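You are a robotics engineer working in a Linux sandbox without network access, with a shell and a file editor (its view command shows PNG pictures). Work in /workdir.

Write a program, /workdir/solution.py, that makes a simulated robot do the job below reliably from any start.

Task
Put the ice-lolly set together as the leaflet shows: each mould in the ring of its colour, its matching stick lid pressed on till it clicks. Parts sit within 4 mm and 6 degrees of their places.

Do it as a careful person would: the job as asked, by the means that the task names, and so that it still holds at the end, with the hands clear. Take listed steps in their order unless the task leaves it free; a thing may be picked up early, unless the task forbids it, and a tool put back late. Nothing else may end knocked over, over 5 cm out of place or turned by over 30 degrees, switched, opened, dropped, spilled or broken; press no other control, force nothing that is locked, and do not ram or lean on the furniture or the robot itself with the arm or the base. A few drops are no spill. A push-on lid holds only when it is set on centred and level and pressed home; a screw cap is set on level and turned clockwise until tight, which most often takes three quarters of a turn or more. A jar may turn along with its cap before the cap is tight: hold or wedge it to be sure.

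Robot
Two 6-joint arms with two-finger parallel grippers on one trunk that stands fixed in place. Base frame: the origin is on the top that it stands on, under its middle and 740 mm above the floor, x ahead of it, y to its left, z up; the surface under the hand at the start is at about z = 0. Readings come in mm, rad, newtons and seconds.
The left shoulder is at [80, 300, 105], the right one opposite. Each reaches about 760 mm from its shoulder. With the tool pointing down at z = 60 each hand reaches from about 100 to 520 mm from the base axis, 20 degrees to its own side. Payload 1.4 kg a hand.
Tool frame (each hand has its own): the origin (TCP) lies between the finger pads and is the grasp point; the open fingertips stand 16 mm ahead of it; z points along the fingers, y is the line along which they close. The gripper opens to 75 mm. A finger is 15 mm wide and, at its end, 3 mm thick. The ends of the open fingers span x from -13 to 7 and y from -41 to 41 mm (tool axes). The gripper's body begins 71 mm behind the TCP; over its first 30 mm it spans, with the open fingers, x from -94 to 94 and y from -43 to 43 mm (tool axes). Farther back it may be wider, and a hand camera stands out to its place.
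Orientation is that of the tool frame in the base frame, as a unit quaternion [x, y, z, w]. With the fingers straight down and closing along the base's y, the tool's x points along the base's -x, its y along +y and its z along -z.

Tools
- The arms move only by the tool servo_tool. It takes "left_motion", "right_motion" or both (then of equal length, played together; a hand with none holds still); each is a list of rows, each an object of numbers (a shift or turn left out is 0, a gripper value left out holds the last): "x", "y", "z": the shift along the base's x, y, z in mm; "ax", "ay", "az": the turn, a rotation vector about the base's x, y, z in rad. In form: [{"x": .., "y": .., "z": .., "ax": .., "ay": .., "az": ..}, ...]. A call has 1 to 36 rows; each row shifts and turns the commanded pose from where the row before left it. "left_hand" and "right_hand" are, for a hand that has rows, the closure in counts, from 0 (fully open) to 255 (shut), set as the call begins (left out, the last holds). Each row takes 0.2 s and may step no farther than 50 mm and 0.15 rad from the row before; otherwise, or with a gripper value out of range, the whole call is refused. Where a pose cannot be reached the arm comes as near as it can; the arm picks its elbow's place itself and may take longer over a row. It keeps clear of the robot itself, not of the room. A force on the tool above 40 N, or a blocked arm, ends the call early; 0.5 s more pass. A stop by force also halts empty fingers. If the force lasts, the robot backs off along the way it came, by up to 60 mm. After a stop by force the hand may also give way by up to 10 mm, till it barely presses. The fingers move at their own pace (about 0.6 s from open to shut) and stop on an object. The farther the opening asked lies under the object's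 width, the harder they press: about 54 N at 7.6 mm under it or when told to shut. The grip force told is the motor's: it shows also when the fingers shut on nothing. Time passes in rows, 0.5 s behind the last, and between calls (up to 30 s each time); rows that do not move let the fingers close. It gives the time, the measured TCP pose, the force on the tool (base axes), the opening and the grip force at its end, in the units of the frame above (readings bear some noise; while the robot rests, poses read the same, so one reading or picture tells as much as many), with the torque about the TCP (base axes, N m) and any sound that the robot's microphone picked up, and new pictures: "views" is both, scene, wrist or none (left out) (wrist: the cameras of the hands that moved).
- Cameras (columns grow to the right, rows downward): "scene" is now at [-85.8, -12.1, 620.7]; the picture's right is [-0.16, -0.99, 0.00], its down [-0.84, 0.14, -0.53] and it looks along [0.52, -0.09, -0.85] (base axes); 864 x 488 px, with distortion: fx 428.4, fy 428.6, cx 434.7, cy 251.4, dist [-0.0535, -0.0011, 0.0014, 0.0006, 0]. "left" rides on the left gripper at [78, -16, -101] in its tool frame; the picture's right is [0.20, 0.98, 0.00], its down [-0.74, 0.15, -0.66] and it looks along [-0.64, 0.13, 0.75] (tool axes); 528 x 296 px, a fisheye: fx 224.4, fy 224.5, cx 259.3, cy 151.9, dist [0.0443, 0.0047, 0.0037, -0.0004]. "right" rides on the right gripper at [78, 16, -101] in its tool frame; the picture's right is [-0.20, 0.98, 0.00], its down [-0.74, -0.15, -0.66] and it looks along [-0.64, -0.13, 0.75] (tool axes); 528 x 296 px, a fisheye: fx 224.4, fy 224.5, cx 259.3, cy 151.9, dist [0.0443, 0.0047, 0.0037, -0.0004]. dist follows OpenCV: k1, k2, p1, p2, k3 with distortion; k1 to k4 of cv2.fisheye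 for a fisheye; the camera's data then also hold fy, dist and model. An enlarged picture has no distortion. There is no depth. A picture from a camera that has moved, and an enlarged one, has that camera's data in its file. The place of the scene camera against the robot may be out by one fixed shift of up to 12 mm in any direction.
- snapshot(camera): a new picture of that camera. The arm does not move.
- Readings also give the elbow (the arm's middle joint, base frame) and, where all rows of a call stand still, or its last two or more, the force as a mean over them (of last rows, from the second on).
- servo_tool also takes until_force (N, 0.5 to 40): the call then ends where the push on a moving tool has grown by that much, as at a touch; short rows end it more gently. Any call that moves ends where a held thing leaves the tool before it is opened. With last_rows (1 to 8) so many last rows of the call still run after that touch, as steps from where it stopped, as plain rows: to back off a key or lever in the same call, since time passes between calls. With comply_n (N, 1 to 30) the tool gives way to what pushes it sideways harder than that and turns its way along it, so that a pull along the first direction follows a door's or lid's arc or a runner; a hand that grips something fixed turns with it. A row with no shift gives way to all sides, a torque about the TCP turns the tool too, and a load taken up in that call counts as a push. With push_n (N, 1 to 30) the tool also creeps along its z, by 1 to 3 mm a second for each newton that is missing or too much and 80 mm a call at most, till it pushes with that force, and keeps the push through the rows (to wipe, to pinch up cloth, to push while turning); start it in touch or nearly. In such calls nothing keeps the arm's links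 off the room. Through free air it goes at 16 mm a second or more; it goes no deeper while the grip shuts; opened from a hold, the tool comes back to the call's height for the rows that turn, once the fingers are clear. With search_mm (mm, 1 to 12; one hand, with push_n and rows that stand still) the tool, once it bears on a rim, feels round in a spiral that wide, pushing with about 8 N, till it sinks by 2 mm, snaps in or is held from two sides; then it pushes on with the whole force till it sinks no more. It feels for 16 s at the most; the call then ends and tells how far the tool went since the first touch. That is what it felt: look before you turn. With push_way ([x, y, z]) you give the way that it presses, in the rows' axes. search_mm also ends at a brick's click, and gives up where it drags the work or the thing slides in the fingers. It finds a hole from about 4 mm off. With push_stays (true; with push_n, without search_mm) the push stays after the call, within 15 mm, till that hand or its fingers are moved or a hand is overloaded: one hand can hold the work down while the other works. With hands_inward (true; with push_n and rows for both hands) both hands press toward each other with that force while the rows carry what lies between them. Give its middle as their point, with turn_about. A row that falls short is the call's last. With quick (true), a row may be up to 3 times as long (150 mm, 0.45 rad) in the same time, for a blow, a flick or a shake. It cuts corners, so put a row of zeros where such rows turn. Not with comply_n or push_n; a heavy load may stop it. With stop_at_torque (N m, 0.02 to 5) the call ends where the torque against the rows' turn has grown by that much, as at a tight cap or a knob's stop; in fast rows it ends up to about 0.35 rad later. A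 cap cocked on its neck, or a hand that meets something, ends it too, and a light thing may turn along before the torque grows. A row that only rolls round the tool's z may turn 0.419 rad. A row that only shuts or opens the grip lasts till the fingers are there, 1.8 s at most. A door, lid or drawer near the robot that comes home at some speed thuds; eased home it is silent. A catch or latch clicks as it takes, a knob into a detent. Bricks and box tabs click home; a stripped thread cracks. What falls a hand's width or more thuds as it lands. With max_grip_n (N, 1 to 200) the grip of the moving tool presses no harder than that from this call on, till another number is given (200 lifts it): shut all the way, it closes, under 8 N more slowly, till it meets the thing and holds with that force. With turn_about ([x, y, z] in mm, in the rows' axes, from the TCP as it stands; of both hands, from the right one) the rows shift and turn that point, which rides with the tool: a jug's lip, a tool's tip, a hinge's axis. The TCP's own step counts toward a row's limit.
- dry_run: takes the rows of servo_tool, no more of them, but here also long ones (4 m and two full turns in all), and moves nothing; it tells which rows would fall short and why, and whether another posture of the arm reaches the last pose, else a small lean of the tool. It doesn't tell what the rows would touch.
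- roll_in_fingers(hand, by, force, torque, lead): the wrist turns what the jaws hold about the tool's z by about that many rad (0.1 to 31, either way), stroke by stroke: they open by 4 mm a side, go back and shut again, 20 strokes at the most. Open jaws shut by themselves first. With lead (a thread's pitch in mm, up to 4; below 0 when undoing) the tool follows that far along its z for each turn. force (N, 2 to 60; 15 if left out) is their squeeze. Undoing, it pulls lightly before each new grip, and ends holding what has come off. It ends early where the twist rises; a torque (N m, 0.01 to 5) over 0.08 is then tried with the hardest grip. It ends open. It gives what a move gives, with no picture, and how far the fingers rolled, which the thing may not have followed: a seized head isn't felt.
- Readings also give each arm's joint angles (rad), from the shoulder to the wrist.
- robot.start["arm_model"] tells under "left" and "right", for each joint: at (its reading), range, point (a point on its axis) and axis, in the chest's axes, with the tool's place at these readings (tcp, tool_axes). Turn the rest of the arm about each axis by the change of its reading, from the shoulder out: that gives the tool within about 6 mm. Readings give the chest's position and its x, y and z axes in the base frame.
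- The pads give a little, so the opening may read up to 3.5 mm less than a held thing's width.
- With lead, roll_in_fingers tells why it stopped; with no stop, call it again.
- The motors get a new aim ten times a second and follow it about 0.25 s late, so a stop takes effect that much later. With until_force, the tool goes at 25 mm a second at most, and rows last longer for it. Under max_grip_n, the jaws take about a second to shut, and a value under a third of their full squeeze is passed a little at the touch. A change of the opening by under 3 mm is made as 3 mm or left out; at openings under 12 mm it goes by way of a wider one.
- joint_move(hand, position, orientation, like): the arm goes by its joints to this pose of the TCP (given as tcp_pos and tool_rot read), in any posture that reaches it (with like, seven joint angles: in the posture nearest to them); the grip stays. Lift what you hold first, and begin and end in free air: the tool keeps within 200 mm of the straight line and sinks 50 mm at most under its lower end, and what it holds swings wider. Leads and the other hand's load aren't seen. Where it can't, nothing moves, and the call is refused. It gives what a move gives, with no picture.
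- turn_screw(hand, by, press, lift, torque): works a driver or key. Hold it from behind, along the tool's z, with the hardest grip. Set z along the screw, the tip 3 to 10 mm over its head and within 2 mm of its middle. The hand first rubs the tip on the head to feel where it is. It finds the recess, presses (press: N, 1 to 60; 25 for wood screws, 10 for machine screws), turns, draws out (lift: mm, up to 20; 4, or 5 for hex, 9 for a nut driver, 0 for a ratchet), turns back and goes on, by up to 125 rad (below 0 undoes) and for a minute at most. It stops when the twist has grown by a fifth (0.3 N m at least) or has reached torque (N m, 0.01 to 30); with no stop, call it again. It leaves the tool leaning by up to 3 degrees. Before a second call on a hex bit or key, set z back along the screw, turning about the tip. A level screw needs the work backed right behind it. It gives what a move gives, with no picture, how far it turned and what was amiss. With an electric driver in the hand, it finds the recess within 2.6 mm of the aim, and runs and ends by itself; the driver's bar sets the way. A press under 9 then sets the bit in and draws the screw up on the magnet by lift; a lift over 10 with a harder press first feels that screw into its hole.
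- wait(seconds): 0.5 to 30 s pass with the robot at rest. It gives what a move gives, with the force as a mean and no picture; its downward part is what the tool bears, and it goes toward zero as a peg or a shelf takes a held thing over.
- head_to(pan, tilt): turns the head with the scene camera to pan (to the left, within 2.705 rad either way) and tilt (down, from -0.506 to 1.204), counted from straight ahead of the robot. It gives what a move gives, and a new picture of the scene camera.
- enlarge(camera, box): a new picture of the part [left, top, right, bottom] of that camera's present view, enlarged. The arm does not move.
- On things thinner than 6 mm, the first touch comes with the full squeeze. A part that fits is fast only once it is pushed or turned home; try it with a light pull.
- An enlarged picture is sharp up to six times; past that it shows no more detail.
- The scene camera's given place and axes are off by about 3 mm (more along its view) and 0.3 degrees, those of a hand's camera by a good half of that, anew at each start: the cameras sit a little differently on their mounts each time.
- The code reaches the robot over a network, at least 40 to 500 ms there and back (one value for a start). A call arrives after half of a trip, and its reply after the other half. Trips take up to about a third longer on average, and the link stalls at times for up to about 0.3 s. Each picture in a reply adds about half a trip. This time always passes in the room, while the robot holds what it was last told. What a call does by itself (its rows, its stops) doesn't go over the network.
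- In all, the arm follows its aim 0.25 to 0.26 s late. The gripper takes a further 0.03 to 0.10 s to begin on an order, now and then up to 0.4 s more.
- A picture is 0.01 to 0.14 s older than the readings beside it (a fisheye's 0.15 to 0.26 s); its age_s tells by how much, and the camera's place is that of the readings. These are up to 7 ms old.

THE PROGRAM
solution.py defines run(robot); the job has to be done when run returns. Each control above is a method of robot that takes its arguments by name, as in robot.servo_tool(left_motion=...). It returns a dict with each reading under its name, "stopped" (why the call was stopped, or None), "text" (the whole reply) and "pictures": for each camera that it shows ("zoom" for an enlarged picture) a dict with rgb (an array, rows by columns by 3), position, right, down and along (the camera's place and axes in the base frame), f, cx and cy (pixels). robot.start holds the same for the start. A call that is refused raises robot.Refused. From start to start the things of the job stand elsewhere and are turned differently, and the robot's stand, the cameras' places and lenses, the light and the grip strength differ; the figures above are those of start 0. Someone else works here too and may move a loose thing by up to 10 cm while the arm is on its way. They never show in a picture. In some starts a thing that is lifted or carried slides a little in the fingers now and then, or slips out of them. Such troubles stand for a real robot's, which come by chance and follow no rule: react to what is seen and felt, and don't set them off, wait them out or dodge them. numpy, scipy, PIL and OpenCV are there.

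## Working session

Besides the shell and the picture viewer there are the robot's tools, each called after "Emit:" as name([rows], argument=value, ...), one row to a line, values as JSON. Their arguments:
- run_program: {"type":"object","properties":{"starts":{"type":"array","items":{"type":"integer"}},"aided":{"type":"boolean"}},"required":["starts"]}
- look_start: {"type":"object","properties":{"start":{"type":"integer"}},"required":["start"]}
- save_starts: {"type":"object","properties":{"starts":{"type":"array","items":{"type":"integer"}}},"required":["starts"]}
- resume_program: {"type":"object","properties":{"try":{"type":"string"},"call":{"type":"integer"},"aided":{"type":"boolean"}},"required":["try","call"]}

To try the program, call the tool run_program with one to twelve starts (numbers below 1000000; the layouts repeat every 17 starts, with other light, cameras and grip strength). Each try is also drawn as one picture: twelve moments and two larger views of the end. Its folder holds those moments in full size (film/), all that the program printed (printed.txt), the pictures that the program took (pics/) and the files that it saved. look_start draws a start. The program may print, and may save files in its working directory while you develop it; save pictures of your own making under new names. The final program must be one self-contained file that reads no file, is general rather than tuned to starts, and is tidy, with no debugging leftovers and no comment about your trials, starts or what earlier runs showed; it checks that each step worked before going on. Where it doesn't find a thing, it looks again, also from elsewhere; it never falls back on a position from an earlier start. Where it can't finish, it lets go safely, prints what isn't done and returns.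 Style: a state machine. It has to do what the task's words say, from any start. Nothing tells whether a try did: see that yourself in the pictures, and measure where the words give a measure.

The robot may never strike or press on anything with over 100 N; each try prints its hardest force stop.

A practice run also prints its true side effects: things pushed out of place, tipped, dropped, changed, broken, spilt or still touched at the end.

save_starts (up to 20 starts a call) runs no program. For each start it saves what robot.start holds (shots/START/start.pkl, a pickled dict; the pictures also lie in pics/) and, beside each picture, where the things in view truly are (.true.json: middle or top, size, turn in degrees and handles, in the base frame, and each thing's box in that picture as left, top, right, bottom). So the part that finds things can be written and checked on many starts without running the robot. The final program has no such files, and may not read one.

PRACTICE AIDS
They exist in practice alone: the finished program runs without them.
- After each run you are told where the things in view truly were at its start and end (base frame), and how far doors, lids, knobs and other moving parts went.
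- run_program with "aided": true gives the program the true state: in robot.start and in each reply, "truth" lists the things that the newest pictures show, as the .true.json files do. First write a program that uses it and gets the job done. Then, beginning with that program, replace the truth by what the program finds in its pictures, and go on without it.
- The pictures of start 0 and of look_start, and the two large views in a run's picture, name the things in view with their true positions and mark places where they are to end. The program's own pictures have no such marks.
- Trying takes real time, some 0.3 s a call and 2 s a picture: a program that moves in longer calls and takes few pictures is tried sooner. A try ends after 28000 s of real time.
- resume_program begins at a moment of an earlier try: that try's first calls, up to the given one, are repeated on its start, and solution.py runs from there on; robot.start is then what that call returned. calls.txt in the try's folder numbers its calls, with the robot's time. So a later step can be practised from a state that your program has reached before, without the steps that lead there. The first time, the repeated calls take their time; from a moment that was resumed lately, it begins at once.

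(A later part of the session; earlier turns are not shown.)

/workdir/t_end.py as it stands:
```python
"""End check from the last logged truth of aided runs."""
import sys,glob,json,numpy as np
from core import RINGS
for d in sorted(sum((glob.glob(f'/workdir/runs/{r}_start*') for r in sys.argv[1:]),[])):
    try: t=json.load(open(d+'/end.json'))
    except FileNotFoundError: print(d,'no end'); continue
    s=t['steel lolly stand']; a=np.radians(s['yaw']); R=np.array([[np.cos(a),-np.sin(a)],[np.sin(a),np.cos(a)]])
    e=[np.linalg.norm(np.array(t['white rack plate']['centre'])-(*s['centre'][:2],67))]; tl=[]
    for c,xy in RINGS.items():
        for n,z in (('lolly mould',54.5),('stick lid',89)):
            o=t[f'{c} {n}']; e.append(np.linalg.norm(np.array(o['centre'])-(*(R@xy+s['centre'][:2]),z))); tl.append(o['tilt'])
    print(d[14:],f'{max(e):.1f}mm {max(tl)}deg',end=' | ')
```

```bash
cd /workdir && echo $PYTHONPATH; python3 t_end.py 063; echo; awk '/call 9[0-9]/{f=1} /call 14[0-9]/{f=0} f' runs/063_start186/log.txt | cut -c1-220 | head -90
```

```text
063_start174 1.6mm 0deg | 063_start180 2.3mm 0deg | 063_start181 2.4mm 0deg | 063_start185 2.9mm 0deg | 063_start186 2.3mm 0deg | 063_start187 1.5mm 0deg | 063_start188 2.3mm 0deg | 063_start201 2.1mm 0deg | 063_start202 2.3mm 0deg | 063_start203 1.9mm 0deg | 063_start204 1.2mm 0deg | 063_start205 2.1mm 0deg | 
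> approach plate call 90
   #91 t255.1 r approach 15 {'until_force': 12} off [-1.3  0.4  0.4] 0.6d F [-0.2, 0.3, -0.6] gap 27.4
   #92 t256.3 r settle 2  off [-0.8  0.2  0.4] 0.5d F [-0.5, 0.0, -0.4] gap 27.4
> grasp plate call 92
   #93 t258.0 r set_fingers 4 {'right_hand': 255} off [-0.5 -0.2  0.3] 0.3d F [-1.2, 1.1, 1.0] gap 9.6
   #94 t260.5 r grasp 9  off [-1.7 -0.4  0.2] 0.3d F [-0.7, 0.8, -0.9] gap 9.6
  fit23 measure_hold[0] plate at [ 258.1 -378.4   48.4] t0.6 moved [ 0.6 -0.6 -0.2] 0.3d n=869 share=0.84 | vs truth [ 1.1 -0.4  0.4] t0
> carry plate call 95
   #96 t269.2 r sweep 36  off [-0.2  2.3  2.2] 0.7d F [-1.2, -1.2, -2.2] gap 9.6
   #97 t270.7 r sweep 4  off [-1.7 -0.8  1.3] 0.7d F [1.0, 0.5, 0.4] gap 9.6
  fit24 learn right doubt 10 miss -1.0 marks +2 q [0.7 0.7 0.9 1.5 0.2 1.2] err [ 0.5  0.1 -1.1 -1.5  1.6 -3.3] [-8.8  4.5 -4.3]
  fit25 measure_hold[0] plate at [378.5   7.7  89.5] t0.8 moved [ 0.1  0.6 -0. ] 0.1d n=860 share=0.84 | vs truth [ 1.5 -0.3  0.5] t1
> seat_plate plate call 99
   #100 t273.4 r bring 4  off [-0.1  1.5  1.6] 0.5d F [-2.1, -0.6, -2.4] gap 9.6
   #101 t274.5 r settle 2  off [-2.7 -0.8 -2.1] 1.1d F [1.9, 2.0, -1.0] gap 9.6
   #102 t275.6 r settle 2  off [-1.4 -0.1 -2. ] 0.3d F [2.2, 1.1, -1.3] gap 9.6
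   #103 t276.7 r settle 2  off [ 0.3  1.4 -0.1] 0.4d F [-1.0, -0.6, -2.4] gap 9.6
  fit26 seat_plate plate at [379.2   9.   80.2] t0.3 moved [-1.5 -0.2 -0.7] 0.5d n=633 share=0.74 | vs truth [-0.8 -0.   1.2] t0
   #105 t278.4 r bring 3  off [0.7 1.4 1.2] 0.6d F [0.8, 1.4, -0.5] gap 9.6
   #106 t279.6 r settle 2  off [1.3 2.  1.7] 0.7d F [-1.1, -1.3, -1.7] gap 9.6
   #107 t280.7 r settle 2  off [-0.7  0.2 -1.7] 0.2d F [0.4, -0.1, 0.5] gap 8.9
   #108 t281.8 r settle 2  off [1.6 1.  1.7] 0.6d F [-2.1, -1.2, -1.1] gap 0.0 ** stopped in row 2 (right hand): the held thing left the tool; the commanded pose is now the measured one []
!! seat_plate Trouble('the right arm was stopped: stopped in row 2 (right hand): the held thing left the tool; the commanded pose is now the measured one')
PRINT seat_plate: the right arm was stopped: stopped in row 2 (right hand): the held thing left the tool; the commanded pose is now the measured one
> recover plate call 108
   #109 t283.5 r set_fingers 4 {'right_hand': 139} off [-0.9  0.4 -0.5] 0.2d F [-0.5, -0.7, -0.5] gap 34.0
   #110 t285.0 r recover 4  off [-0.8 -0.3 -0.9] 0.3d F [0.8, 0.1, -0.6] gap 34.0
> survey  call 110
   #111 t292.4 r sweep 33  off [ 1.1 -0.9 -1.6] 1.0d F [0.3, 0.0, 0.0] gap 34.0
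  fit27 NOT CONFIRMED stand [380.4   7.6  -0. ] t0 
  fit28 NOT CONFIRMED green lid [ 389.9 -372.6   32.1] t113 (np.float64(1374.0), np.float64(648.0))
  found green lid [ 380.9 -380.1   25.8] t71
> choose  call 120
> audit plate call 120
> check  call 120
> choose  call 121
  PLAN plate [382.4   9.   55.8] t0 left w8 lean 30 r0.1 to SEAT ways at [ 0.  0. 20.] z [0.46, -0.19, -0.86] [[-26, 10, 48]] [[0, 0, 34]] [[0, 0, 34]] [[-25, 11, 48]] cpu 0.1
> reach plate call 121
   #122 t301.5 l set_fingers 4 {'left_hand': 119} off [ 0.9 -0.7 -2.1] 1.0d F [-0.7, -0.1, -0.4] gap 40.0
   #123 t307.6 l sweep 27  off [ 1.1 -2.6 -1.4] 0.9d F [0.6, 0.3, 0.6] gap 40.0
  fit29 learn left doubt 7 miss 4.1 marks +10 q [-0.8  0.3  1.6  0.8 -0.2 -0.3] err [ 0.2  0.  -0.  -2.7  1.1  0.6] [-11.    1.9   0.7]
   #drift [ 0.2 -0.5 -0.5]
  fit30 reach[0] plate at [383.1   7.8  56. ] t0.2 moved [ 0.7 -1.2  0.2] 0.2d n=730 share=0.73 | vs truth [ 1.1 -1.2  0. ] t0
> approach plate call 125
   #126 t312.5 l approach 15 {'until_force': 12} off [ 0.9 -0.2 -1.8] 1.1d F [0.2, -1.2, 0.0] gap 40.0
   #127 t313.6 l settle 2  off [-0.1  0.  -2. ] 0.5d F [0.4, -1.3, 0.6] gap 40.0
   #128 t314.7 l settle 2  off [-0.9 -1.6 -1.4] 0.4d F [1.1, -0.1, -0.4] gap 40.0
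   #129 t315.8 l settle 2  off [ 0.6  0.2 -0.5] 0.3d F [1.3, -0.5, 0.2] gap 40.0
> grasp plate call 129
   #130 t317.7 l set_fingers 4 {'left_hand': 255} off [ 0.8 -0.1  1.3] 0.3d F [-1.0, 1.0, -0.4] gap 9.6
   #131 t320.2 l grasp 9  off [-0.2  1.3 -1.2] 0.6d F [-0.7, 0.4, -1.9] gap 9.6
  fit31 measure_hold[0] plate at [382.5   9.7  89.4] t0.5 moved [-0.2  0.4  0.6] 0.3d n=700 share=0.66 | vs truth [1.5 0.7 1.4] t1
> carry plate call 132
   #133 t322.1 l sweep 3  off [-1.5  2.4 -4.2] 1.3d F [1.4, -1.1, -0.4] gap 9.6
  fit32 learn left doubt 10 miss 1.2 marks +3 q [-0.7  0.4  1.5  0.8 -0.2 -0.3] err [ 0.2  0.1 -0.1 -2.7  1.1  0.6] [-11.    1.9   0.9]
  fit33 measure_hold[0] plate at [380.4  13.9  84.8] t1.2 moved [-0.3 -0.6 -0.3] 0.1d n=694 share=0.65 | vs truth [2.4 0.9 0.8] t1
> seat_plate plate call 135
   #136 t324.7 l bring 4  off [-2.1  1.1 -3.9] 1.1d F [1.2, -2.0, -0.4] gap 9.6
   #137 t325.8 l settle 2  off [ 0.1 -0.6 -0.4] 0.5d F [-0.6, 0.1, -2.1] gap 9.6
  fit34 seat_plate plate at [380.8  11.7  80.5] t0.5 moved [-1.4  0.4 -0. ] 0.3d n=612 share=0.76 | vs truth [-0.2 -0.3 -0.5] t1
   #139 t327.6 l bring 3  off [-0.7  0.7 -1. ] 0.6d F [1.8, -1.7, -0.8] gap 9.6
   #140 t328.7 l settle 2  off [-0.8 -1.9 -0.5] 0.3d F [0.7, -1.2, -0.7] gap 9.6
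   #141 t329.8 l settle 2  off [-0.4  0.4  0.3] 0.3d F [2.2, -1.7, 0.2] gap 9.6
  fit35 seat_plate plate at [380.8  12.   81. ] t0.3 moved [-2.4  0.2 -0.4] 0.4d n=612 share=0.77 | vs truth [-0.2  0.  -0. ] t0
   #143 t331.5 l bring 3  off [ 0.3 -1.1  1.9] 0.6d F [-0.7, 0.0, -1.0] gap 9.6
   #144 t332.6 l settle 2  off [ 0.3 -1.1  1.9] 0.6d F [1.2, -1.0, -0.5] gap 9.6
   #145 t333.8 l settle 2  off [1.7 0.6 1.1] 0.4d F [0.2, -1.2, 0.0] gap 9.6
   #146 t334.9 l settle 2  off [1.1 0.7 0.3] 0.4d F [-1.3, 1.8, -1.3] gap 9.6
  fit36 seat_plate plate at [385.3  13.8  82.1] t0.5 moved [-0.7  1.4  0.4] 0.2d n=613 share=0.75 | vs truth [ 0.3 -0.2  0.1] t0
   #148 t336.7 l bring 3  off [-0.1  1.7 -0.9] 0.6d F [0.1, -0.3, -1.3] gap 9.6
   #149 t337.8 l settle 2  off [ 0.1  2.7 -1.5] 0.6d F [1.3, -1.7, -0.8] gap 9.6
   #150 t338.9 l settle 2  off [-0.   1.9 -1.4] 0.4d F [-0.1, 0.9, -1.8] gap 9.6
   #151 t340.1 l settle 2  off [ 0.1  0.5 -0.1] 0.3d F [0.3, 0.0, -1.6] gap 9.6
  fit37 seat_plate plate at [381.6  13.1  79.9] t0.5 moved [-1.5  2.  -0.6] 0.4d n=614 share=0.75 | vs truth [-0.4  0.1  0.9] t1
   #153 t342.8 l bring 8 {'until_force': 14} off [ 0.5 -1.6  6.3] 0.9d F [0.5, 0.0, 9.3] gap 9.6
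!! seat_plate Trouble('the plate did not go down into its place')
PRINT seat_plate: the plate did not go down into its place
> recover plate call 153
   #154 t345.4 l recover 9  off [-0.3 -1.8 -0.1] 0.6d F [-0.4, -0.3, -1.5] gap 9.6
> check  call 154
   #155 t351.7 l sweep 28  off [ 6.  -2.8 -3.9] 1.7d F [0.1, 0.0, -0.3] gap 9.6
> choose  call 156
> audit plate call 156
> check  call 156
> choose  call 157
> carry plate call 157
   #158 t359.0 l sweep 28  off [ 0.5 -1.2 -1.6] 0.7d F [-1.1, 1.7, -2.2] gap 9.6
  fit38 learn left doubt 10 miss 1.0 marks +3 q [-0.7  0.4  1.5  0.8 -0.2 -0.3] err [ 0.2  0.2 -0.1 -2.7  1.1  0.6] [-10.9   1.7   0.9]
   #drift [-0.5 -0.5  0. ]
  fit39 measure_hold[0] plate at [380.9  11.7  89.2] t6.0 moved [-2.1  1.1  1.1] 5.7d n=577 share=0.63 | vs truth [-0.1 -0.3 -0.8] t6
```

```bash
cd /workdir && cat src/p7_job.py
```

```text
# ---------------------------------------------------------------------------
# The job
# ---------------------------------------------------------------------------

# The leaflet's steps, each a kind of part and the colours that it may take in any order.
STEPS = [("plate", (None,))] + [(kind, row) for kind in ("mould", "lid") for row in (COLOURS[:3], COLOURS[3:])]
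PARTS = [(kind, colour) for kind, colours in STEPS for colour in colours]
RACKS = (("mould rack", 1), ("lid rack", -1))
PRESS_FORCES = (7, 13, 18, 24, 30)
HEAD = {"pan": -0.12, "tilt": 0.97}
HEAD_ASIDE = ({"pan": -0.9, "tilt": 1.05}, {"pan": 0.75, "tilt": 1.05})
IN_HAND = (4, 4, 4, 0.15, 0.15, 0.15)
LEVEL = (4, 4, 2, 0.004, 0.004, 0.02)
STILL = (4, 4, 2, 0.004, 0.004, 0.06)
WHOLE_SET = (4, 4, 3, 0.004, 0.004, 0.006)
IN_RING = (0.7, 0.7, 1.0, 0.2, 0.2, 0.02)
PARTLY, PLAINLY = 0.18, 0.4     # the shares of an outline that have to fit a half hidden and a free part
RING_DEPTH = 44.0       # how far under its mouth a seated mould passes through its ring
EMPTY_GAP = 3.5         # fingers that have shut further than this hold nothing
SQUASH = 0.88           # the share of its width that is left of a lid which gives in the grip
MOST_TROUBLES, MOST_LOOKS, MOST_CARRIES = 45, 14, 15
WINDING_UP = 8          # further troubles that are borne while the hands are emptied and parked


def carried(tool, old, new, round_part):
    """The tool pose that follows a part from one pose to another; a round part's turn about its axis is left out."""
    turn = turn_from_to(old[:3, 2], new[:3, 2]) if round_part else rotvec(new @ inv(old))
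    return shifted(turned(tool, turn, old[:3, 3]), new[:3, 3] - old[:3, 3])


def extent(members, margin):
    """Points that bound the members with a margin."""
    corners = np.vstack([points for _, shape, T in members for points in shape.corners(T, 8)])
    return np.vstack([corners + margin * way for way in np.vstack([np.eye(3), -np.eye(3)])])


class Job:
    """The state machine. Each state is a method that returns the next one."""

    def __init__(self, robot):
        self.robot = robot
        self.arms = [Arm(robot, hand) for hand in HANDS]
        self.things = [Thing("robot", HERE)]
        self.planner = Planner(self.arms, self.things)
        self.white = self.lens = None
        self.level = HERE
        self.part = self.seat = self.arm = self.take = self.put = self.hold = None
        self.to_seat = False
        self.had_plate = False      # the plate has been seated on the stand
        self.audit_due = False      # parts of the set may have been disturbed since they were measured
        self.clicked = set()        # the colours whose lids have clicked home
        self.way_back = []          # tool poses that lead the working hand back into free space
        self.visited = []           # postures from which a hand has looked since the last carry
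        self.unseen = NOTHING       # places where a missing part may still be
        self.troubles = self.searches = self.retries = 0
        self.carries = dict.fromkeys(PARTS, 0)

    def run(self, state):
        while state:
            try:
                state = state()
            except Exception as trouble:
                print(f"{state.__name__}: {trouble}")
                self.troubles += 1
                state = self.recover if self.troubles < MOST_TROUBLES + WINDING_UP else self.report

    # What is known

    def known(self, kind, colour=None):
        return next((thing for thing in self.things if (thing.kind, thing.colour) == (kind, colour)), None)

    def note(self, thing):
        if thing:
            self.things[:] = [other for other in self.things if other.name != thing.name] + [thing]

    def seat_of(self, kind, colour):
        plate = self.known("plate")
        on_plate = kind != "plate" and plate and plate.seated
        plate_T = plate.T if on_plate else self.known("stand").T @ pose(PLATE_TOP * EZ)
        return plate_T if kind == "plate" else plate_T @ pose((*RINGS[colour], MOULD_TOP - PLATE_TOP))

    def in_ring(self, part):
        """Whether a mould, open or closed, is in its ring, upright or not."""
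        plate = self.known("plate")
        return (bool(plate) and plate.seated and (part.kind == "mould" or part.colour in self.clicked)
                and alike(part.T, self.seat_of("mould", part.colour), 25, 0.45))

    def set_before(self, last):
        """The members of the set as it will stand up to the end of that part's step, without the part."""
        count = 1 + next(k for k, (kind, colours) in enumerate(STEPS) if kind == last.kind and last.colour in colours)
        return members_of([Thing(kind, self.seat_of(kind, colour), colour) for kind, colours in STEPS[:count]
                           for colour in colours if (kind, colour) != (last.kind, last.colour)])

    def undone(self):
        return [name for name in PARTS if not (self.known(*name) and self.known(*name).seated)]

    def loose(self):
        """The parts that are still to be seated and have not been given up, in the leaflet's order."""
        return [self.known(*name) for name in self.undone() if self.known(*name) and self.carries[name] < MOST_CARRIES]

    def next_step(self):
        undone = self.undone()
        ready = [part for part in self.loose()
                 if {"plate": None, "mould": PARTS[0], "lid": ("mould", part.colour)}[part.kind] not in undone]
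        steps = ([part for part in ready if part.kind == kind and part.colour in colours] for kind, colours in STEPS)
        return next(filter(None, steps), [])

    # Moving and looking

    def go(self, arm, q, margin=25.0):
        holding = arm is self.arm and self.hold is not None
        load = apply(self.hold, self.part.skin()) if holding else NOTHING
        arm.sweep(self.planner.space(arm, self.part if holding else None).travel(q, load, margin))
        if holding:
            self.part.T = arm.tool() @ self.hold

    def park(self, keep=None):
        for arm in self.arms:
            if arm is not keep and norm(arm.target - PARK) > 0.2:
                self.go(arm, PARK)
                arm.anchor()

    def look_toward(self, points):
        """Takes a hand to a new posture that shows it the most of the points. Tells which hand and which points."""
        choices = []
        for arm in self.arms:
            q, sizes = self.planner.space(arm).lookouts(points, 30.0)
            novelty = np.min([np.ones(len(q))] + [norm(arm.camera(q)[:, :3, 3] - eye) / 150 for eye in self.visited], 0)
            choices += zip(sizes.sum(1) * novelty, [arm] * len(q), q, sizes > 0)
        _, arm, q, seen = max(choices, key=lambda choice: choice[0], default=(0, None, None, [False]))
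        if not np.any(seen):
            return None, seen
        self.park(keep=arm)
        self.go(arm, q, 30.0)
        self.visited.append(arm.camera()[:3, 3])
        return arm, seen

    def hidden_places(self):
        """Points just over the table that the scene camera does not see well."""
        points = np.array(list(product(np.arange(20, 780, 40), np.arange(-780, 640, 40), [28.0])))
        obstacles = Obstacles(members_of(self.things) + [member for arm in self.arms for member in arm.members()])
        points = points[obstacles.clearance(points[:, None], 0.0, 12.0) >= 12]
        lines = np.moveaxis(np.linspace(points, self.planner.eye, 50)[1:-12], 0, 1)
        return points[(obstacles.clearance(lines, 0.0, 10.0) < 10) | ~self.lens.shows(self.lens.project(points), 10)]

    def scene_view(self, picture):
        return View(picture, self.white, self.level @ camera_pose(picture))

    def scene_close_up(self, points):
        pixels = self.lens.project(points)
        half = np.clip((np.ptp(pixels, axis=0) / (16, 9)).max() * np.array([8, 4.5]), (96, 54), self.lens.size / 2)
        middle = np.clip((pixels.min(0) + pixels.max(0)) / 2, half, self.lens.size - half)
        box = [int(n) for n in np.r_[middle - half, middle + half]]
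        return self.scene_view(self.robot.enlarge(camera="scene", box=box)["pictures"]["zoom"])

    def mosaic(self):
        width, height = self.lens.size
        tile = np.array([304, 171])
        corners = product(np.linspace(0, width - tile[0], 3), np.linspace(0, height - tile[1], 3))
        boxes = [[int(n) for n in (*corner, *(corner + tile))] for corner in corners]
        tiles = [self.robot.enlarge(camera="scene", box=box)["pictures"]["zoom"] for box in boxes]
        return self.scene_view(stitch(tiles))

    def assess(self, thing, view, slack, reach=12.0, least=PARTLY):
        """The pose at which the view shows a thing that is expected nearby, and how well (0 if not well enough)."""
        others, floor = [other for other in self.things if other is not thing], -np.inf
        if thing.colour in self.clicked:
            thing = Thing("closed mould", thing.T, thing.colour)
            others = [other for other in others if other.colour != thing.colour]
        plate = self.known("plate")
        over_plate = plate and plate.seated and np.all(np.abs(apply(inv(plate.T), thing.middle())[:2]) < (110, 70))
        if thing.shape and over_plate:
            floor = PLATE_TOP       # the steel below mirrors the part
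        fit = fit_thing(thing, view, slack, reach, others, floor, -RING_DEPTH * (slack is IN_RING))
        if fit.count < max(30, 0.3 * np.sum(fit.gap > -3)) or fit.share < least:
            return fit.T, 0.0
        if not thing.shape:
            return fit.T, fit.share
        sight = Sight(view, self.things, halo=int(3 * view.focal[0] / norm(thing.middle() - view.T[:3, 3])))
        shown, missing = sight.agreement(Thing(thing.kind, fit.T), view.mask(thing.colour))
        return fit.T, (missing < 0.3 * shown) * (shown - 2 * missing) * (0.3 + 0.7 * fit.share)

    def measured(self, thing, view, slack, reach=12.0, least=PARTLY):
        T, merit = self.assess(thing, view, slack, reach, least)
        return T if merit > 0 else None

    def likeliest(self, thing, view, trials, least=PARTLY):
        """The best of several fits, each given as a pose to begin from, its slack, its reach and its weight."""
        before, results = thing.T, []
        for thing.T, slack, reach, weight in trials:
            T, merit = self.assess(thing, view, slack, reach, least)
            results.append((weight * merit, T))
        thing.T = before
        merit, T = max(results, key=lambda result: result[0])
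        return T if merit > 0 else None

    def presumed(self, thing, view):
        """The pose of a thing that could not be measured, if the view does not speak against it."""
        if not Sight(view, self.things, halo=10).confirms(thing):
            raise Trouble(f"the {thing.name} is not where it was")
        return thing.T

    def found_again(self, part, view):
        """The pose of a loose part that does not fit where it was expected, looked for in all of the view."""
        sight = Sight(view, [thing for thing in self.things if thing is not part])
        found = part.shape and part.colour not in self.clicked and sight.find_parts(part.colour, [part.kind])
        return found[0].T if found else self.presumed(part, view)

    def locate(self, thing, view, slack, within=np.inf):
        T = self.measured(thing, view, slack)
        return T if T is not None and apart(T, thing.T)[0] < within else self.presumed(thing, view)

    def ring_in(self, view):
        """The present part's seat, as the view shows the plate."""
        plate = self.known("plate")
        return self.locate(plate, view, LEVEL) @ inv(plate.T) @ self.seat

    def mouth_in(self, view, mould):
        """A seated mould's pose as a hand's view shows it.

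        From close beside it, its glossy rim mirrors its neighbours, so the whole set is fitted instead.
        """
        T = self.locate(mould, view, LEVEL, within=8 + 3 * self.retries)
        if view.T[2, 3] > MOULD_TOP + 38:
            return T
        members = members_of([Thing("closed mould" if thing.colour in self.clicked else "mould", thing.T, thing.colour)
                              for thing in self.things if thing.kind == "mould" and thing.seated])
        outlines = outlines_near(members, view, 8, self.part.placed(), PLATE_TOP + 3)
        body = [(colour, shape, inv(mould.T) @ T) for colour, shape, T in members]
        return fit_body(body, mould.T, outlines, WHOLE_SET, (5, 3, 2, 1.5, 1.2, 1, 1)).T

    def judge(self, part, view):
        """Measures a part in a view of the scene camera and notes if it is seated. Tells if it was made out."""
        plate, stand, upright = self.known("plate"), self.known("stand"), self.in_ring(part)
        if upright:
            T = self.measured(plate, view, LEVEL)
            plate.T = plate.T if T is None else pose(T[:3, 3] * (1, 1, 0) + PLATE_TOP * EZ, yaw_of(T) * EZ)
            part.T = self.seat_of(part.kind, part.colour)
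        T = self.measured(part, view, IN_RING, 21) if upright else self.measured(part, view, NEARBY, least=PLAINLY)
        if T is None:
            return False
        if part is plate:
            part.seated = bool(stand) and np.all(np.less(apart(self.seat_of("plate", None), T), (3.5, 0.035)))
            self.had_plate |= part.seated
        else:
            part.seated = upright and alike(part.T, T, 4.0, rad(3.5 if part.colour in self.clicked else 4.5))
        part.T, part.sure = part.T if upright and part.seated else T, True
        self.join(part)
        return True

    def join(self, part):
        """Keeps a lid that has clicked home and its mould together."""
        if part.colour in self.clicked:
            for kind, seated in (("lid", part.seated), ("mould", self.in_ring(part))):
                other = self.known(kind, part.colour) or Thing(kind, part.T, part.colour)
                other.T, other.seated = part.T, seated
                self.note(other)

    def find_missing(self, view):
        """Finds the things that are not known, and returns the parts among them."""
        before = list(self.things)
        if not self.known("plate"):
            self.note(find_plate(view))
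        plate = self.known("plate")
        if plate and plate not in before and abs(plate.T[2, 3] - PLATE_TOP) < 5 and plate.T[2, 2] > 0.998:
            plate.seated = self.had_plate
            if plate.seated:
                self.note(Thing("stand", flat_pose(*plate.T[:2, 3], 0, yaw_of(plate.T))))
        if not self.known("stand"):
            self.note(find_stand(view))
            held = self.held()
            if self.known("stand"):     # parts may rest on it otherwise than was thought
                self.things[:] = [thing for thing in self.things if thing is held or not self.crowds_set(thing, 5)]
        sight = Sight(view, self.things)
        for colour in COLOURS:
            kinds = KINDS[:1] if colour in self.clicked else KINDS
            for part in sight.find_parts(colour, [kind for kind in kinds if not self.known(kind, colour)]):
                self.note(part)
< truncated lines 281-407 >
...w.T[:3, 3]
        self.note(find_table(view))
        self.take_stock(view)
        return self.calibrate

    def calibrate(self):
        """Shows each hand's camera the things on its side of the table from several postures."""
        points = np.array([apply(T, shape.height.max() * EZ) for thing in self.things if thing.sure
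                           for colour, shape, T in thing.placed() if colour in COLOURS])
        for arm in self.arms:
            self.park(keep=arm)
            own = points[np.argsort(norm(points - ARM_BASE[arm.hand] - 300 * EX))[:6 if arm.hand == "left" else 12]]
            while not arm.calibrated():
                margin = 30 + arm.doubt
                q, seen = self.planner.space(arm).lookouts(own, margin)
                novelty = np.min([norm((q - old) * (1.5, 1.5, 1.5, 1, 1, 0.6)) for old in arm.postures or [PARK]], 0)
                worth = np.minimum(seen.sum(1), 5) * np.minimum(novelty, 1.5 if arm.postures else 0.1)
                arm.postures.append(q[worth.argmax()])
                self.go(arm, arm.postures[-1], margin)
                miss = arm.learn(arm.look(), self.things, arm.doubt)
                if miss is not None:
                    arm.doubt = np.clip(max(1.5 * miss, 0.6 * arm.doubt), 7, 32)
        return self.check

    def check(self):
        """Makes sure with the scene camera that everything is where it is believed to be."""
        self.park()
        sight = Sight(self.scene_view(self.robot.snapshot(camera="scene")["pictures"]["scene"]), self.things)
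        return self.choose if all(sight.confirms(thing) for thing in self.things if thing.sure) else self.survey

    def audit(self):
        """Measures each mould in the set anew, with its lid if it has one."""
        self.park()
        self.audit_due = False
        for part in [thing for thing in self.things if thing.kind == "mould" and thing.seated]:
            self.judge(part, self.scene_close_up(extent(part.placed(), 35)))
        return self.check

    def survey(self):
        self.park()
        self.take_stock(self.mosaic())
        return self.choose

    def search(self):
        """Looks for missing things, first with the head turned aside, then with the hands' cameras."""
        self.searches += 1
        stand = self.known("stand")
        if self.searches <= len(HEAD_ASIDE):
            self.park()
            self.robot.head_to(**HEAD_ASIDE[self.searches - 1])
            view = self.mosaic()
            self.robot.head_to(**HEAD)
            self.unseen = self.hidden_places()
            self.unseen = self.unseen[~(view.shows(view.project(self.unseen), 30) & (self.unseen[:, 0] > 200)
                                        & ~self.lens.shows(self.lens.project(self.unseen), 10))]
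        else:
            arm, seen = self.look_toward(self.unseen)
            if not arm:
                self.searches = MOST_LOOKS
                return self.survey
            view, self.unseen = arm.look(), self.unseen[~seen]
        self.find_missing(view)
        return self.choose if self.known("stand") is stand else self.survey

    def inspect(self):
        """Has a hand's camera look at a part that the scene camera has not made out."""
        part = self.part
        arm, _ = self.look_toward(apply(part.T, part.skin(30.0)))
        if not arm or len(self.visited) > 3 + self.searches:
            part.sure = True
            return self.choose
        arm.learn(arm.look(), self.things, 7.0)
        view = arm.look_closely(extent(part.placed(), 35))
        self.things.remove(part)
        self.find_missing(view)
        return self.choose

    def choose(self):
        """Decides what to do next: find, inspect, clear away or seat a part."""
        if self.troubles >= MOST_TROUBLES:
            return self.finish if self.hold is None else self.unload
        if self.audit_due:
            return self.audit
        if self.hold is not None:
            return self.carry if self.to_seat and self.known("stand") and self.part in self.next_step() else self.unload
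        if not all(arm.calibrated() for arm in self.arms):
            return self.calibrate
        if self.known("stand") and all(self.known(*name) for name in PARTS):
            self.searches = 0
        elif self.searches < MOST_LOOKS:
            return self.search
        step = self.next_step() if self.known("stand") else []
        if not step:
            return self.finish
        for part in self.loose():
            if not part.sure and (part in step or self.crowds_set(part)):
                self.part = part
                return self.inspect
        if (self.clear_way(step) or self.adopt_step(step, POOR_RISK) or self.make_room(step)
                or self.adopt_step(step, WORST_RISK)):
            return self.reach
        self.carries[step[0].kind, step[0].colour] += MOST_CARRIES / 3
        step[0].sure = not step[0].shape
        raise Trouble(f"no way to take the {step[0].name}")

    def reach(self):
        """Brings the open hand before the part and looks at it closely."""
        arm, part, take = self.arm, self.part, self.take
        self.park(keep=arm)
        self.planner.failed.append(take.tool)       # until it has worked
        arm.set_fingers(take.opening())
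        self.go(arm, arm.solve(shifted(take.tool, take.empty[-1]))[0])
        arm.settle(5.0)
        arm.learn(arm.look(), self.things, 7.0)
        view = arm.look_closely(extent(part.placed(), 14))
        part.sure = part.seated = part.cleared = False
        if self.in_ring(part):
            T = self.measured(part, view, LEANING, 21)
            part.T = self.presumed(part, view) if T is None else T
        else:
            T = self.likeliest(part, view, [(part.T, STILL, 12, 1.15), (part.T, NEARBY, 12, 1)], PLAINLY)
            part.T = self.found_again(part, view) if T is None else T
        if not alike(take.part_T, part.T, 30, 0.5):
            part.sure = True
            return self.check
        take.tool = carried(take.tool, take.part_T, part.T, part.shape)
        if not take.is_free():
            self.planner.failed.pop()
            part.sure = True
            return self.choose
        return self.approach

    def approach(self):
        """Moves the fingers in round or over the part."""
        arm, take = self.arm, self.take
        self.way_back = [shifted(take.tool, shift) for shift in take.empty]
        advance = arm.glide if self.put else arm.creep
        if advance(*self.way_back[::-1], take.tool, touch=12) and apart(arm.tool(), take.tool)[0] > 4:
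            raise Trouble(f"the hand met something on its way to the {self.part.name}")
        arm.settle()
        return self.roll if take.stroke else self.grasp

    def roll(self):
        """Rolls the part out of its tight place under one finger. It has to be found again afterwards."""
        take = self.take
        self.things.remove(self.part)
        self.arm.glide(*[shifted(take.tool, shift) for shift in take.stroke], step=3.0)
        self.way_back = []
        self.arm.glide(*[shifted(take.tool, take.stroke[-1] + shift) for shift in take.loaded])
        return self.survey

    def grasp(self):
        """Takes the part and lifts it, unless it only has to be stood upright in its ring."""
        arm, part, take = self.arm, self.part, self.take
        arm.set_fingers(0)
        if not 0.85 * take.width - 2.5 < arm.gap <= take.width + 3.5:      # edges sink into the pads
            raise Trouble(f"the fingers closed to {arm.gap} mm on the {part.name}")
        arm.opening, arm.clicks, self.hold, self.way_back = take.width, 0, inv(take.tool) @ part.T, []
        if not self.put:
            self.hold = squared(self.hold)
        if self.to_seat and self.in_ring(part):
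            self.put, self.way_back = take, [shifted(take.tool, shift) for shift in take.loaded]
            return self.seat_mould
        arm.glide(*[shifted(take.tool, shift) for shift in take.loaded])
        self.measure_hold(must=False)
        self.planner.failed.pop()
        return self.carry

    def carry(self):
        """Takes the part to where it is to be put down, as it now lies in the hand."""
        arm, part = self.arm, self.part
        if self.to_seat:
            self.seat = self.put.part_T = self.seat_of(part.kind, part.colour)
        put = self.put and self.planner.stance_for(arm, part, self.hold, self.take.width, self.put.part_T, WORST_RISK)
        if not put:
            return self.unload
        self.put, planned = put, self.hold
        self.go(arm, arm.solve(shifted(put.tool, put.loaded[-1]))[0])
        arm.learn(arm.look(), [thing for thing in self.things if thing.colour != part.colour], 10.0)
        self.measure_hold(must=self.to_seat)
        if not alike(self.hold, planned, 5, 0.1):
            return self.carry
        self.way_back = [shifted(put.tool, shift) for shift in put.loaded]
        if not self.to_seat:
            return self.lay_down
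        return {"plate": self.seat_plate, "mould": self.seat_mould, "lid": self.seat_lid}[part.kind]

    def unload(self):
        """Finds a place where the part in the hand can be laid down."""
        if self.to_seat:
            self.planner.failed.append(self.put.tool)
        self.to_seat = False
        self.put = self.planner.set_down(self.arm, self.part, self.hold, self.take.width, self.seat)
        return self.carry if self.put else self.take_back

    def lay_down(self):
        arm, put = self.arm, self.put
        tool = carried(put.tool, put.tool @ self.hold, put.part_T, self.part.shape)
        arm.settle()
        arm.glide(*[shifted(tool, shift) for shift in put.loaded[::-1]], shifted(tool, 0.5 * EZ), touch=7)
        if apart(arm.tool(), tool)[0] > 12:
            raise Trouble(f"the {self.part.name} met something on its way down")
        return self.release

    def seat_plate(self):
        """Lines the plate up with the pins as the scene camera sees both, and lowers it."""
        plate, target = self.part, self.seat
        holes = PIN_X * np.outer((-1, 1), EX)
        for _ in range(5):
            self.hover(target, 25)
            seen = self.locate(plate, self.scene_close_up(extent(plate.placed(), 10)), (5, 5, 0.3, 0.002, 0.002, 0.03))
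            target = plate.T @ inv(seen) @ self.seat
            if norm((apply(seen, holes) - apply(self.seat, holes))[:, :2]).max() < 1.5:
                break
        self.lower(target, 1, 4.3, step=4, touch=14)
        self.measure_hold()
        if not alike(plate.T, target, 6, 0.05):
            raise Trouble("the plate did not go down over the pins")
        return self.release

    def seat_mould(self):
        """Lines the mould up with its ring as the hand's camera sees both, and lowers it without pushing.

        Should its shoulder catch on the ring, it slides home once it is let go.
        """
        mould = self.part
        if not self.in_ring(mould):
            self.hover(self.seat, 54)
        target = self.ring_in(self.measure_hold([m for m in self.known("plate").placed() if m[0] == mould.colour]))
        self.hover(target, np.clip(mould.T[2, 3] - target[2, 3] + 5, 5, 47))
        self.lower(target, 2, 16, touch=7)
        return self.release

    def seat_lid(self):
        """Lines the lid up with its mould as the hand's camera sees both, and sets it in."""
        mould = self.known("mould", self.part.colour)
        self.hover(mould.T, 32 if self.retries == 1 else 60)
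        target = self.mouth_in(self.measure_hold(mould.placed()), mould)
        self.hover(target, 13)
        self.lower(target, 0, 9.0 if self.retries else 4.3, step=3, touch=14)
        return self.press

    def press(self):
        """Presses the lid straight down, harder and harder, until it clicks or slides off."""
        arm, lid, start = self.arm, self.part, self.arm.tool()
        for before, force in zip((0,) + PRESS_FORCES, PRESS_FORCES):
            arm.push(lid.T[:3, 3], before, force)
            if arm.clicks or arm.force[2] > 28 or norm((arm.tool() - start)[:2, 3]) > 7.5:
                break
        arm.push(lid.T[:3, 3], force, 0)
        if not arm.clicks:
            raise Trouble(f"the {lid.name} did not click")
        return self.release

    def release(self):
        arm, part = self.arm, self.part
        if arm.clicks and part.kind == "lid":
            self.clicked.add(part.colour)
        tool = arm.tool(arm.target)
        part.T = self.seat if self.to_seat else self.put.part_T
        self.hold, self.way_back = None, [shifted(tool, shift) for shift in self.put.empty]
        arm.set_fingers(self.put.opening())
        arm.glide(*self.way_back)
        self.way_back = []
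        return self.verify

    def verify(self):
        """Measures with the scene camera where the part has come to rest."""
        self.park()
        made_out = self.judge(self.part, self.scene_close_up(extent(self.part.placed(), 15)))
        self.audit_due = not self.loose()
        return self.check if made_out else self.survey

    def recover(self):
        """Backs away. A part that is still in the hand gets two more tries and is then laid down."""
        self.audit_due = True
        for arm in self.arms:
            arm.retreat()
        if self.held() and self.part.kind == "lid" and (self.arm.clicks or self.part.colour in self.clicked):
            return self.release
        way_back, self.way_back = self.way_back, []
        if way_back:
            if not self.held():
                self.arm.set_fingers(self.take.opening())
            self.arm.glide(*way_back)
        if not self.held():
            return self.survey
        self.retries += 1
        if self.retries <= 4:
            return self.check if self.retries <= 2 else self.unload
        return self.take_back if self.retries == 5 else self.let_go

    def take_back(self):
        """Brings a part for which there is no other place back over the spot that it came from."""
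        self.go(self.arm, self.arm.solve(shifted(self.take.tool, self.take.loaded[-1]))[0])
        return self.let_go

    def let_go(self):
        """Lowers the part in the hand straight down until it rests on something, and leaves it there."""
        arm, tool = self.arm, self.arm.tool()
        drop = apply(tool @ self.hold, self.part.skin())[:, 2].min()
        drops = [d for d in np.linspace(0, drop, 30) if along(arm, tool, [-d * EZ])[1].min() > 0]
        arm.glide(shifted(tool, -max(drops, default=0.0) * EZ), touch=7)
        self.things.remove(self.part)
        self.hold = None
        arm.set_fingers(arm.gap + SPARE_OPENING)
        arm.glide(tool)
        return self.survey

    def finish(self):
        self.park()
        return self.report

    def report(self):
        for kind, colour in self.undone():
            print(f"not done: the {Thing(kind, HERE, colour).name} is not in its place")
        return None


def run(robot):
    job = Job(robot)
    job.run(job.begin)
```

```bash
cd /workdir && sed -n 278,412p src/p7_job.py; grep -n "stand" runs/063_start186/log.txt | cut -c1-200 | head -30; ls runs/063_start186 | tr '\n' ' ' | cut -c1-1500
```

```text
            kinds = KINDS[:1] if colour in self.clicked else KINDS
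            for part in sight.find_parts(colour, [kind for kind in kinds if not self.known(kind, colour)]):
                self.note(part)
                self.join(part)
        return [thing for thing in self.things if thing not in before and thing.shape]

    def take_stock(self, view):
        """Forgets what the view contradicts and finds what is missing."""
        furniture = [find_leaflet(view), find_basket(view), *(find_rack(view, *rack) for rack in RACKS)]
        certain = furniture + [self.held()]
        for thing in certain:
            self.note(thing)
        stand = self.known("stand")
        if stand and is_bare(stand, self.things):
            fit = fit_stand(view, stand.T)
            stand.T = fit.T if fit.count > 80 else stand.T
        sight = Sight(view, self.things)
        self.things[:] = [thing for thing in self.things if thing in certain or sight.confirms(thing)]
        for colour in self.clicked:
            if not all(self.known(kind, colour) for kind in KINDS):
                self.things[:] = [thing for thing in self.things if thing.colour != colour]
        if self.part in self.things and not (self.part.sure or self.held() or self.judge(self.part, view)):
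            self.things.remove(self.part)
        for part in self.find_missing(view):
            if self.in_ring(part):
                self.judge(part, view)

    def held(self):
        """The part in the hand, if any. One that has left the fingers is forgotten."""
        if self.hold is not None and self.arm.gap < EMPTY_GAP:
            self.things.remove(self.part)
            self.hold = None
        return None if self.hold is None else self.part

    def measure_hold(self, also=(), must=True):
        """Finds how the part lies in the hand, where it may have slid, and returns the view."""
        arm, part = self.arm, self.part
        if not self.held():
            raise Trouble(f"the {part.name} is no longer in the hand")
        part.T = arm.tool() @ self.hold
        view = arm.look_closely(extent(part.placed() + list(also), 10))
        squashed = part.kind == "lid" and arm.gap < self.take.width - 2.2
        T = self.likeliest(part, view.stretched(arm.tool(), 1 / SQUASH) if squashed else view,
                           [(arm.tool() @ spin(1, turn) @ self.hold, IN_HAND, reach, weight)
                            for turn, reach, weight in ((0, 8, 1.15), (0, 21, 1), (0.3, 21, 1), (-0.3, 21, 1))])
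        if T is not None:
            part.T, self.hold = T, inv(arm.tool()) @ T
        elif must:
            raise Trouble(f"the {part.name} cannot be made out in the hand")
        return view

    def bring(self, T, height, **options):
        """Moves the held part to that height over a pose. Tells if it touched something."""
        tool = self.arm.tool(self.arm.target)
        touched = self.arm.glide(carried(tool, tool @ self.hold, shifted(T, height * EZ), self.part.shape), **options)
        self.part.T = self.arm.tool() @ self.hold
        return touched

    def hover(self, T, height):
        self.bring(T, height)
        self.arm.settle()
        self.part.T = self.arm.tool() @ self.hold

    def lower(self, T, height, leeway, **options):
        """Lowers the held part to that height over a pose and makes sure that it has not landed on something."""
        self.bring(T, height, **options)
        short = self.part.T[:3, 3] - T[:3, 3] - height * EZ
        if short[2] > leeway or norm(short[:2]) > 8:
            raise Trouble(f"the {self.part.name} did not go down into its place")

    # Choosing a carry

    def adopt(self, part, plan):
        """Makes a carry of a part the present one, if the plan finds one."""
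        seat = self.seat_of(part.kind, part.colour)
        move = plan(seat)
        if move:
            self.part, self.seat, self.take, self.put, self.arm = part, seat, move.take, move.put, move.take.arm
            self.to_seat, self.retries, self.visited = bool(move.put) and move.put.part_T is seat, 0, []
            self.carries[part.kind, part.colour] += 1
        return move

    def adopt_step(self, step, limit):
        """Adopts a carry that brings one of the step's parts to its seat, or nearer to it."""
        return any(self.adopt(part, lambda seat: self.planner.to_seat(part, seat, limit)) for part in step)

    def crowds_set(self, part, distance=110.0):
        """Whether any of a mould or lid is within that distance of the stand, seen from above."""
        spots = apply(part.T, part.skin(14.0)) * (1, 1, 0) + 8 * EZ if part.shape else NOTHING
        return len(spots) and Obstacles(self.known("stand").placed()[:1]).clearance(spots, 0.0, distance) < distance

    def clear_way(self, step):
        """Adopts a carry that moves a later part away before the growing set shuts it in."""
        planner = self.planner
        for part in self.loose():
            if self.crowds_set(part) and not part.cleared and part is not step[0] and not self.in_ring(part):
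                part.cleared, built = True, self.set_before(part)
                shut_in = (self.crowds_set(part, 5) or planner.pick_risk(part, built)
                           > min(planner.pick_risk(part), WORST_RISK) + 2 * REGRIP_RISK)
                if shut_in and self.adopt(part, lambda seat: planner.aside(part, seat, built)
                                          or planner.extricate(part, DEAD_END_RISK)):
                    return True
        return False

    def make_room(self, step):
        """Adopts a carry that moves a neighbour away from one of the step's parts."""
        for part, other in product(step, self.loose()):
            if other is not part and other.shape and norm(other.middle() - part.middle()) < 160:
                room = [(None, Round([(150, 150), (0, 150)]), pose(part.middle() * (1, 1, 0)))]
                if self.adopt(other, lambda seat: self.planner.aside(other, seat, room + self.set_before(other))):
                    return True
        return False

    # States

    def begin(self):
        """Raises the arms out of the scene camera's sight, sets that camera true and finds everything."""
        for arm in self.arms:
            raised = arm.q - (0, 0.35, 0, 0, 0, 0)
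            arm.sweep([raised, np.r_[PARK[0], raised[1:]], PARK])
        picture = self.robot.head_to(**HEAD)["pictures"]["scene"]
        self.white = white_of(picture["rgb"])
        self.lens = self.scene_view(picture)
        view = self.mosaic()
        told = view.T
        view.T = levelling(view, list(filter(None, (find_rack(view, *rack) for rack in RACKS)))) @ view.T
        view.T = centring(view) @ view.T
        self.level = view.T @ inv(told)
        self.lens.T = self.level @ self.lens.T
        self.planner.eye = view.T[:3, 3]
        self.note(find_table(view))
        self.take_stock(view)
        return self.calibrate

    def calibrate(self):
145:  fit27 NOT CONFIRMED stand [380.4   7.6  -0. ] t0 
calls.txt cases.pkl end.json film film.png fit001.jpg fit002.jpg fit003.jpg fit004.jpg fit005.jpg fit006.jpg fit007.jpg fit008.jpg fit009.jpg fit010.jpg fit011.jpg fit012.jpg fit013.jpg fit014.jpg fit015.jpg fit016.jpg fit017.jpg fit018.jpg fit019.jpg fit020.jpg fit021.jpg fit022.jpg fit023.jpg fit024.jpg fit025.jpg fit026.jpg fit027.jpg fit028.jpg fit029.jpg fit030.jpg fit031.jpg fit032.jpg fit033.jpg fit034.jpg fit035.jpg fit036.jpg fit037.jpg fit038.jpg fit039.jpg fit040.jpg fit041.jpg fit042.jpg fit043.jpg fit044.jpg fit045.jpg fit046.jpg fit047.jpg fit048.jpg fit049.jpg fit050.jpg fit051.jpg fit052.jpg fit053.jpg fit054.jpg fit055.jpg fit056.jpg fit057.jpg fit058.jpg fit059.jpg fit060.jpg fit061.jpg fit062.jpg fit063.jpg fit064.jpg fit065.jpg fit066.jpg fit067.jpg fit068.jpg fit069.jpg fit070.jpg fit071.jpg fit072.jpg fit073.jpg fit074.jpg fit075.jpg fit076.jpg fit077.jpg fit078.jpg fit079.jpg fit080.jpg fit081.jpg fit082.jpg fit083.jpg fit084.jpg fit085.jpg fit086.jpg fit087.jpg fit088.jpg fit089.jpg fit090.jpg fit091.jpg fit092.jpg fit093.jpg fit094.jpg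 fit095.jpg fit096.jpg fit097.jpg fit098.jpg fit099.jpg fit100.jpg fit101.jpg fit102.jpg fit103.jpg fit104.jpg fit105.jpg fit106.jpg fit107.jpg fit108.jpg fit109.jpg fit110.jpg fit111.jpg fit112.jpg fit113.jpg fit114.jpg fit115.jpg fit116.jpg fit117.jpg fit118.jpg fit119.jpg fit120.jpg fit121.jpg fit122.jpg fit123.jpg fit124.jpg fit125.jpg fit126.jpg fit127.jpg fit128.jpg fit129.jpg fit130.jpg fit131.jpg fit132.jpg fit13
```

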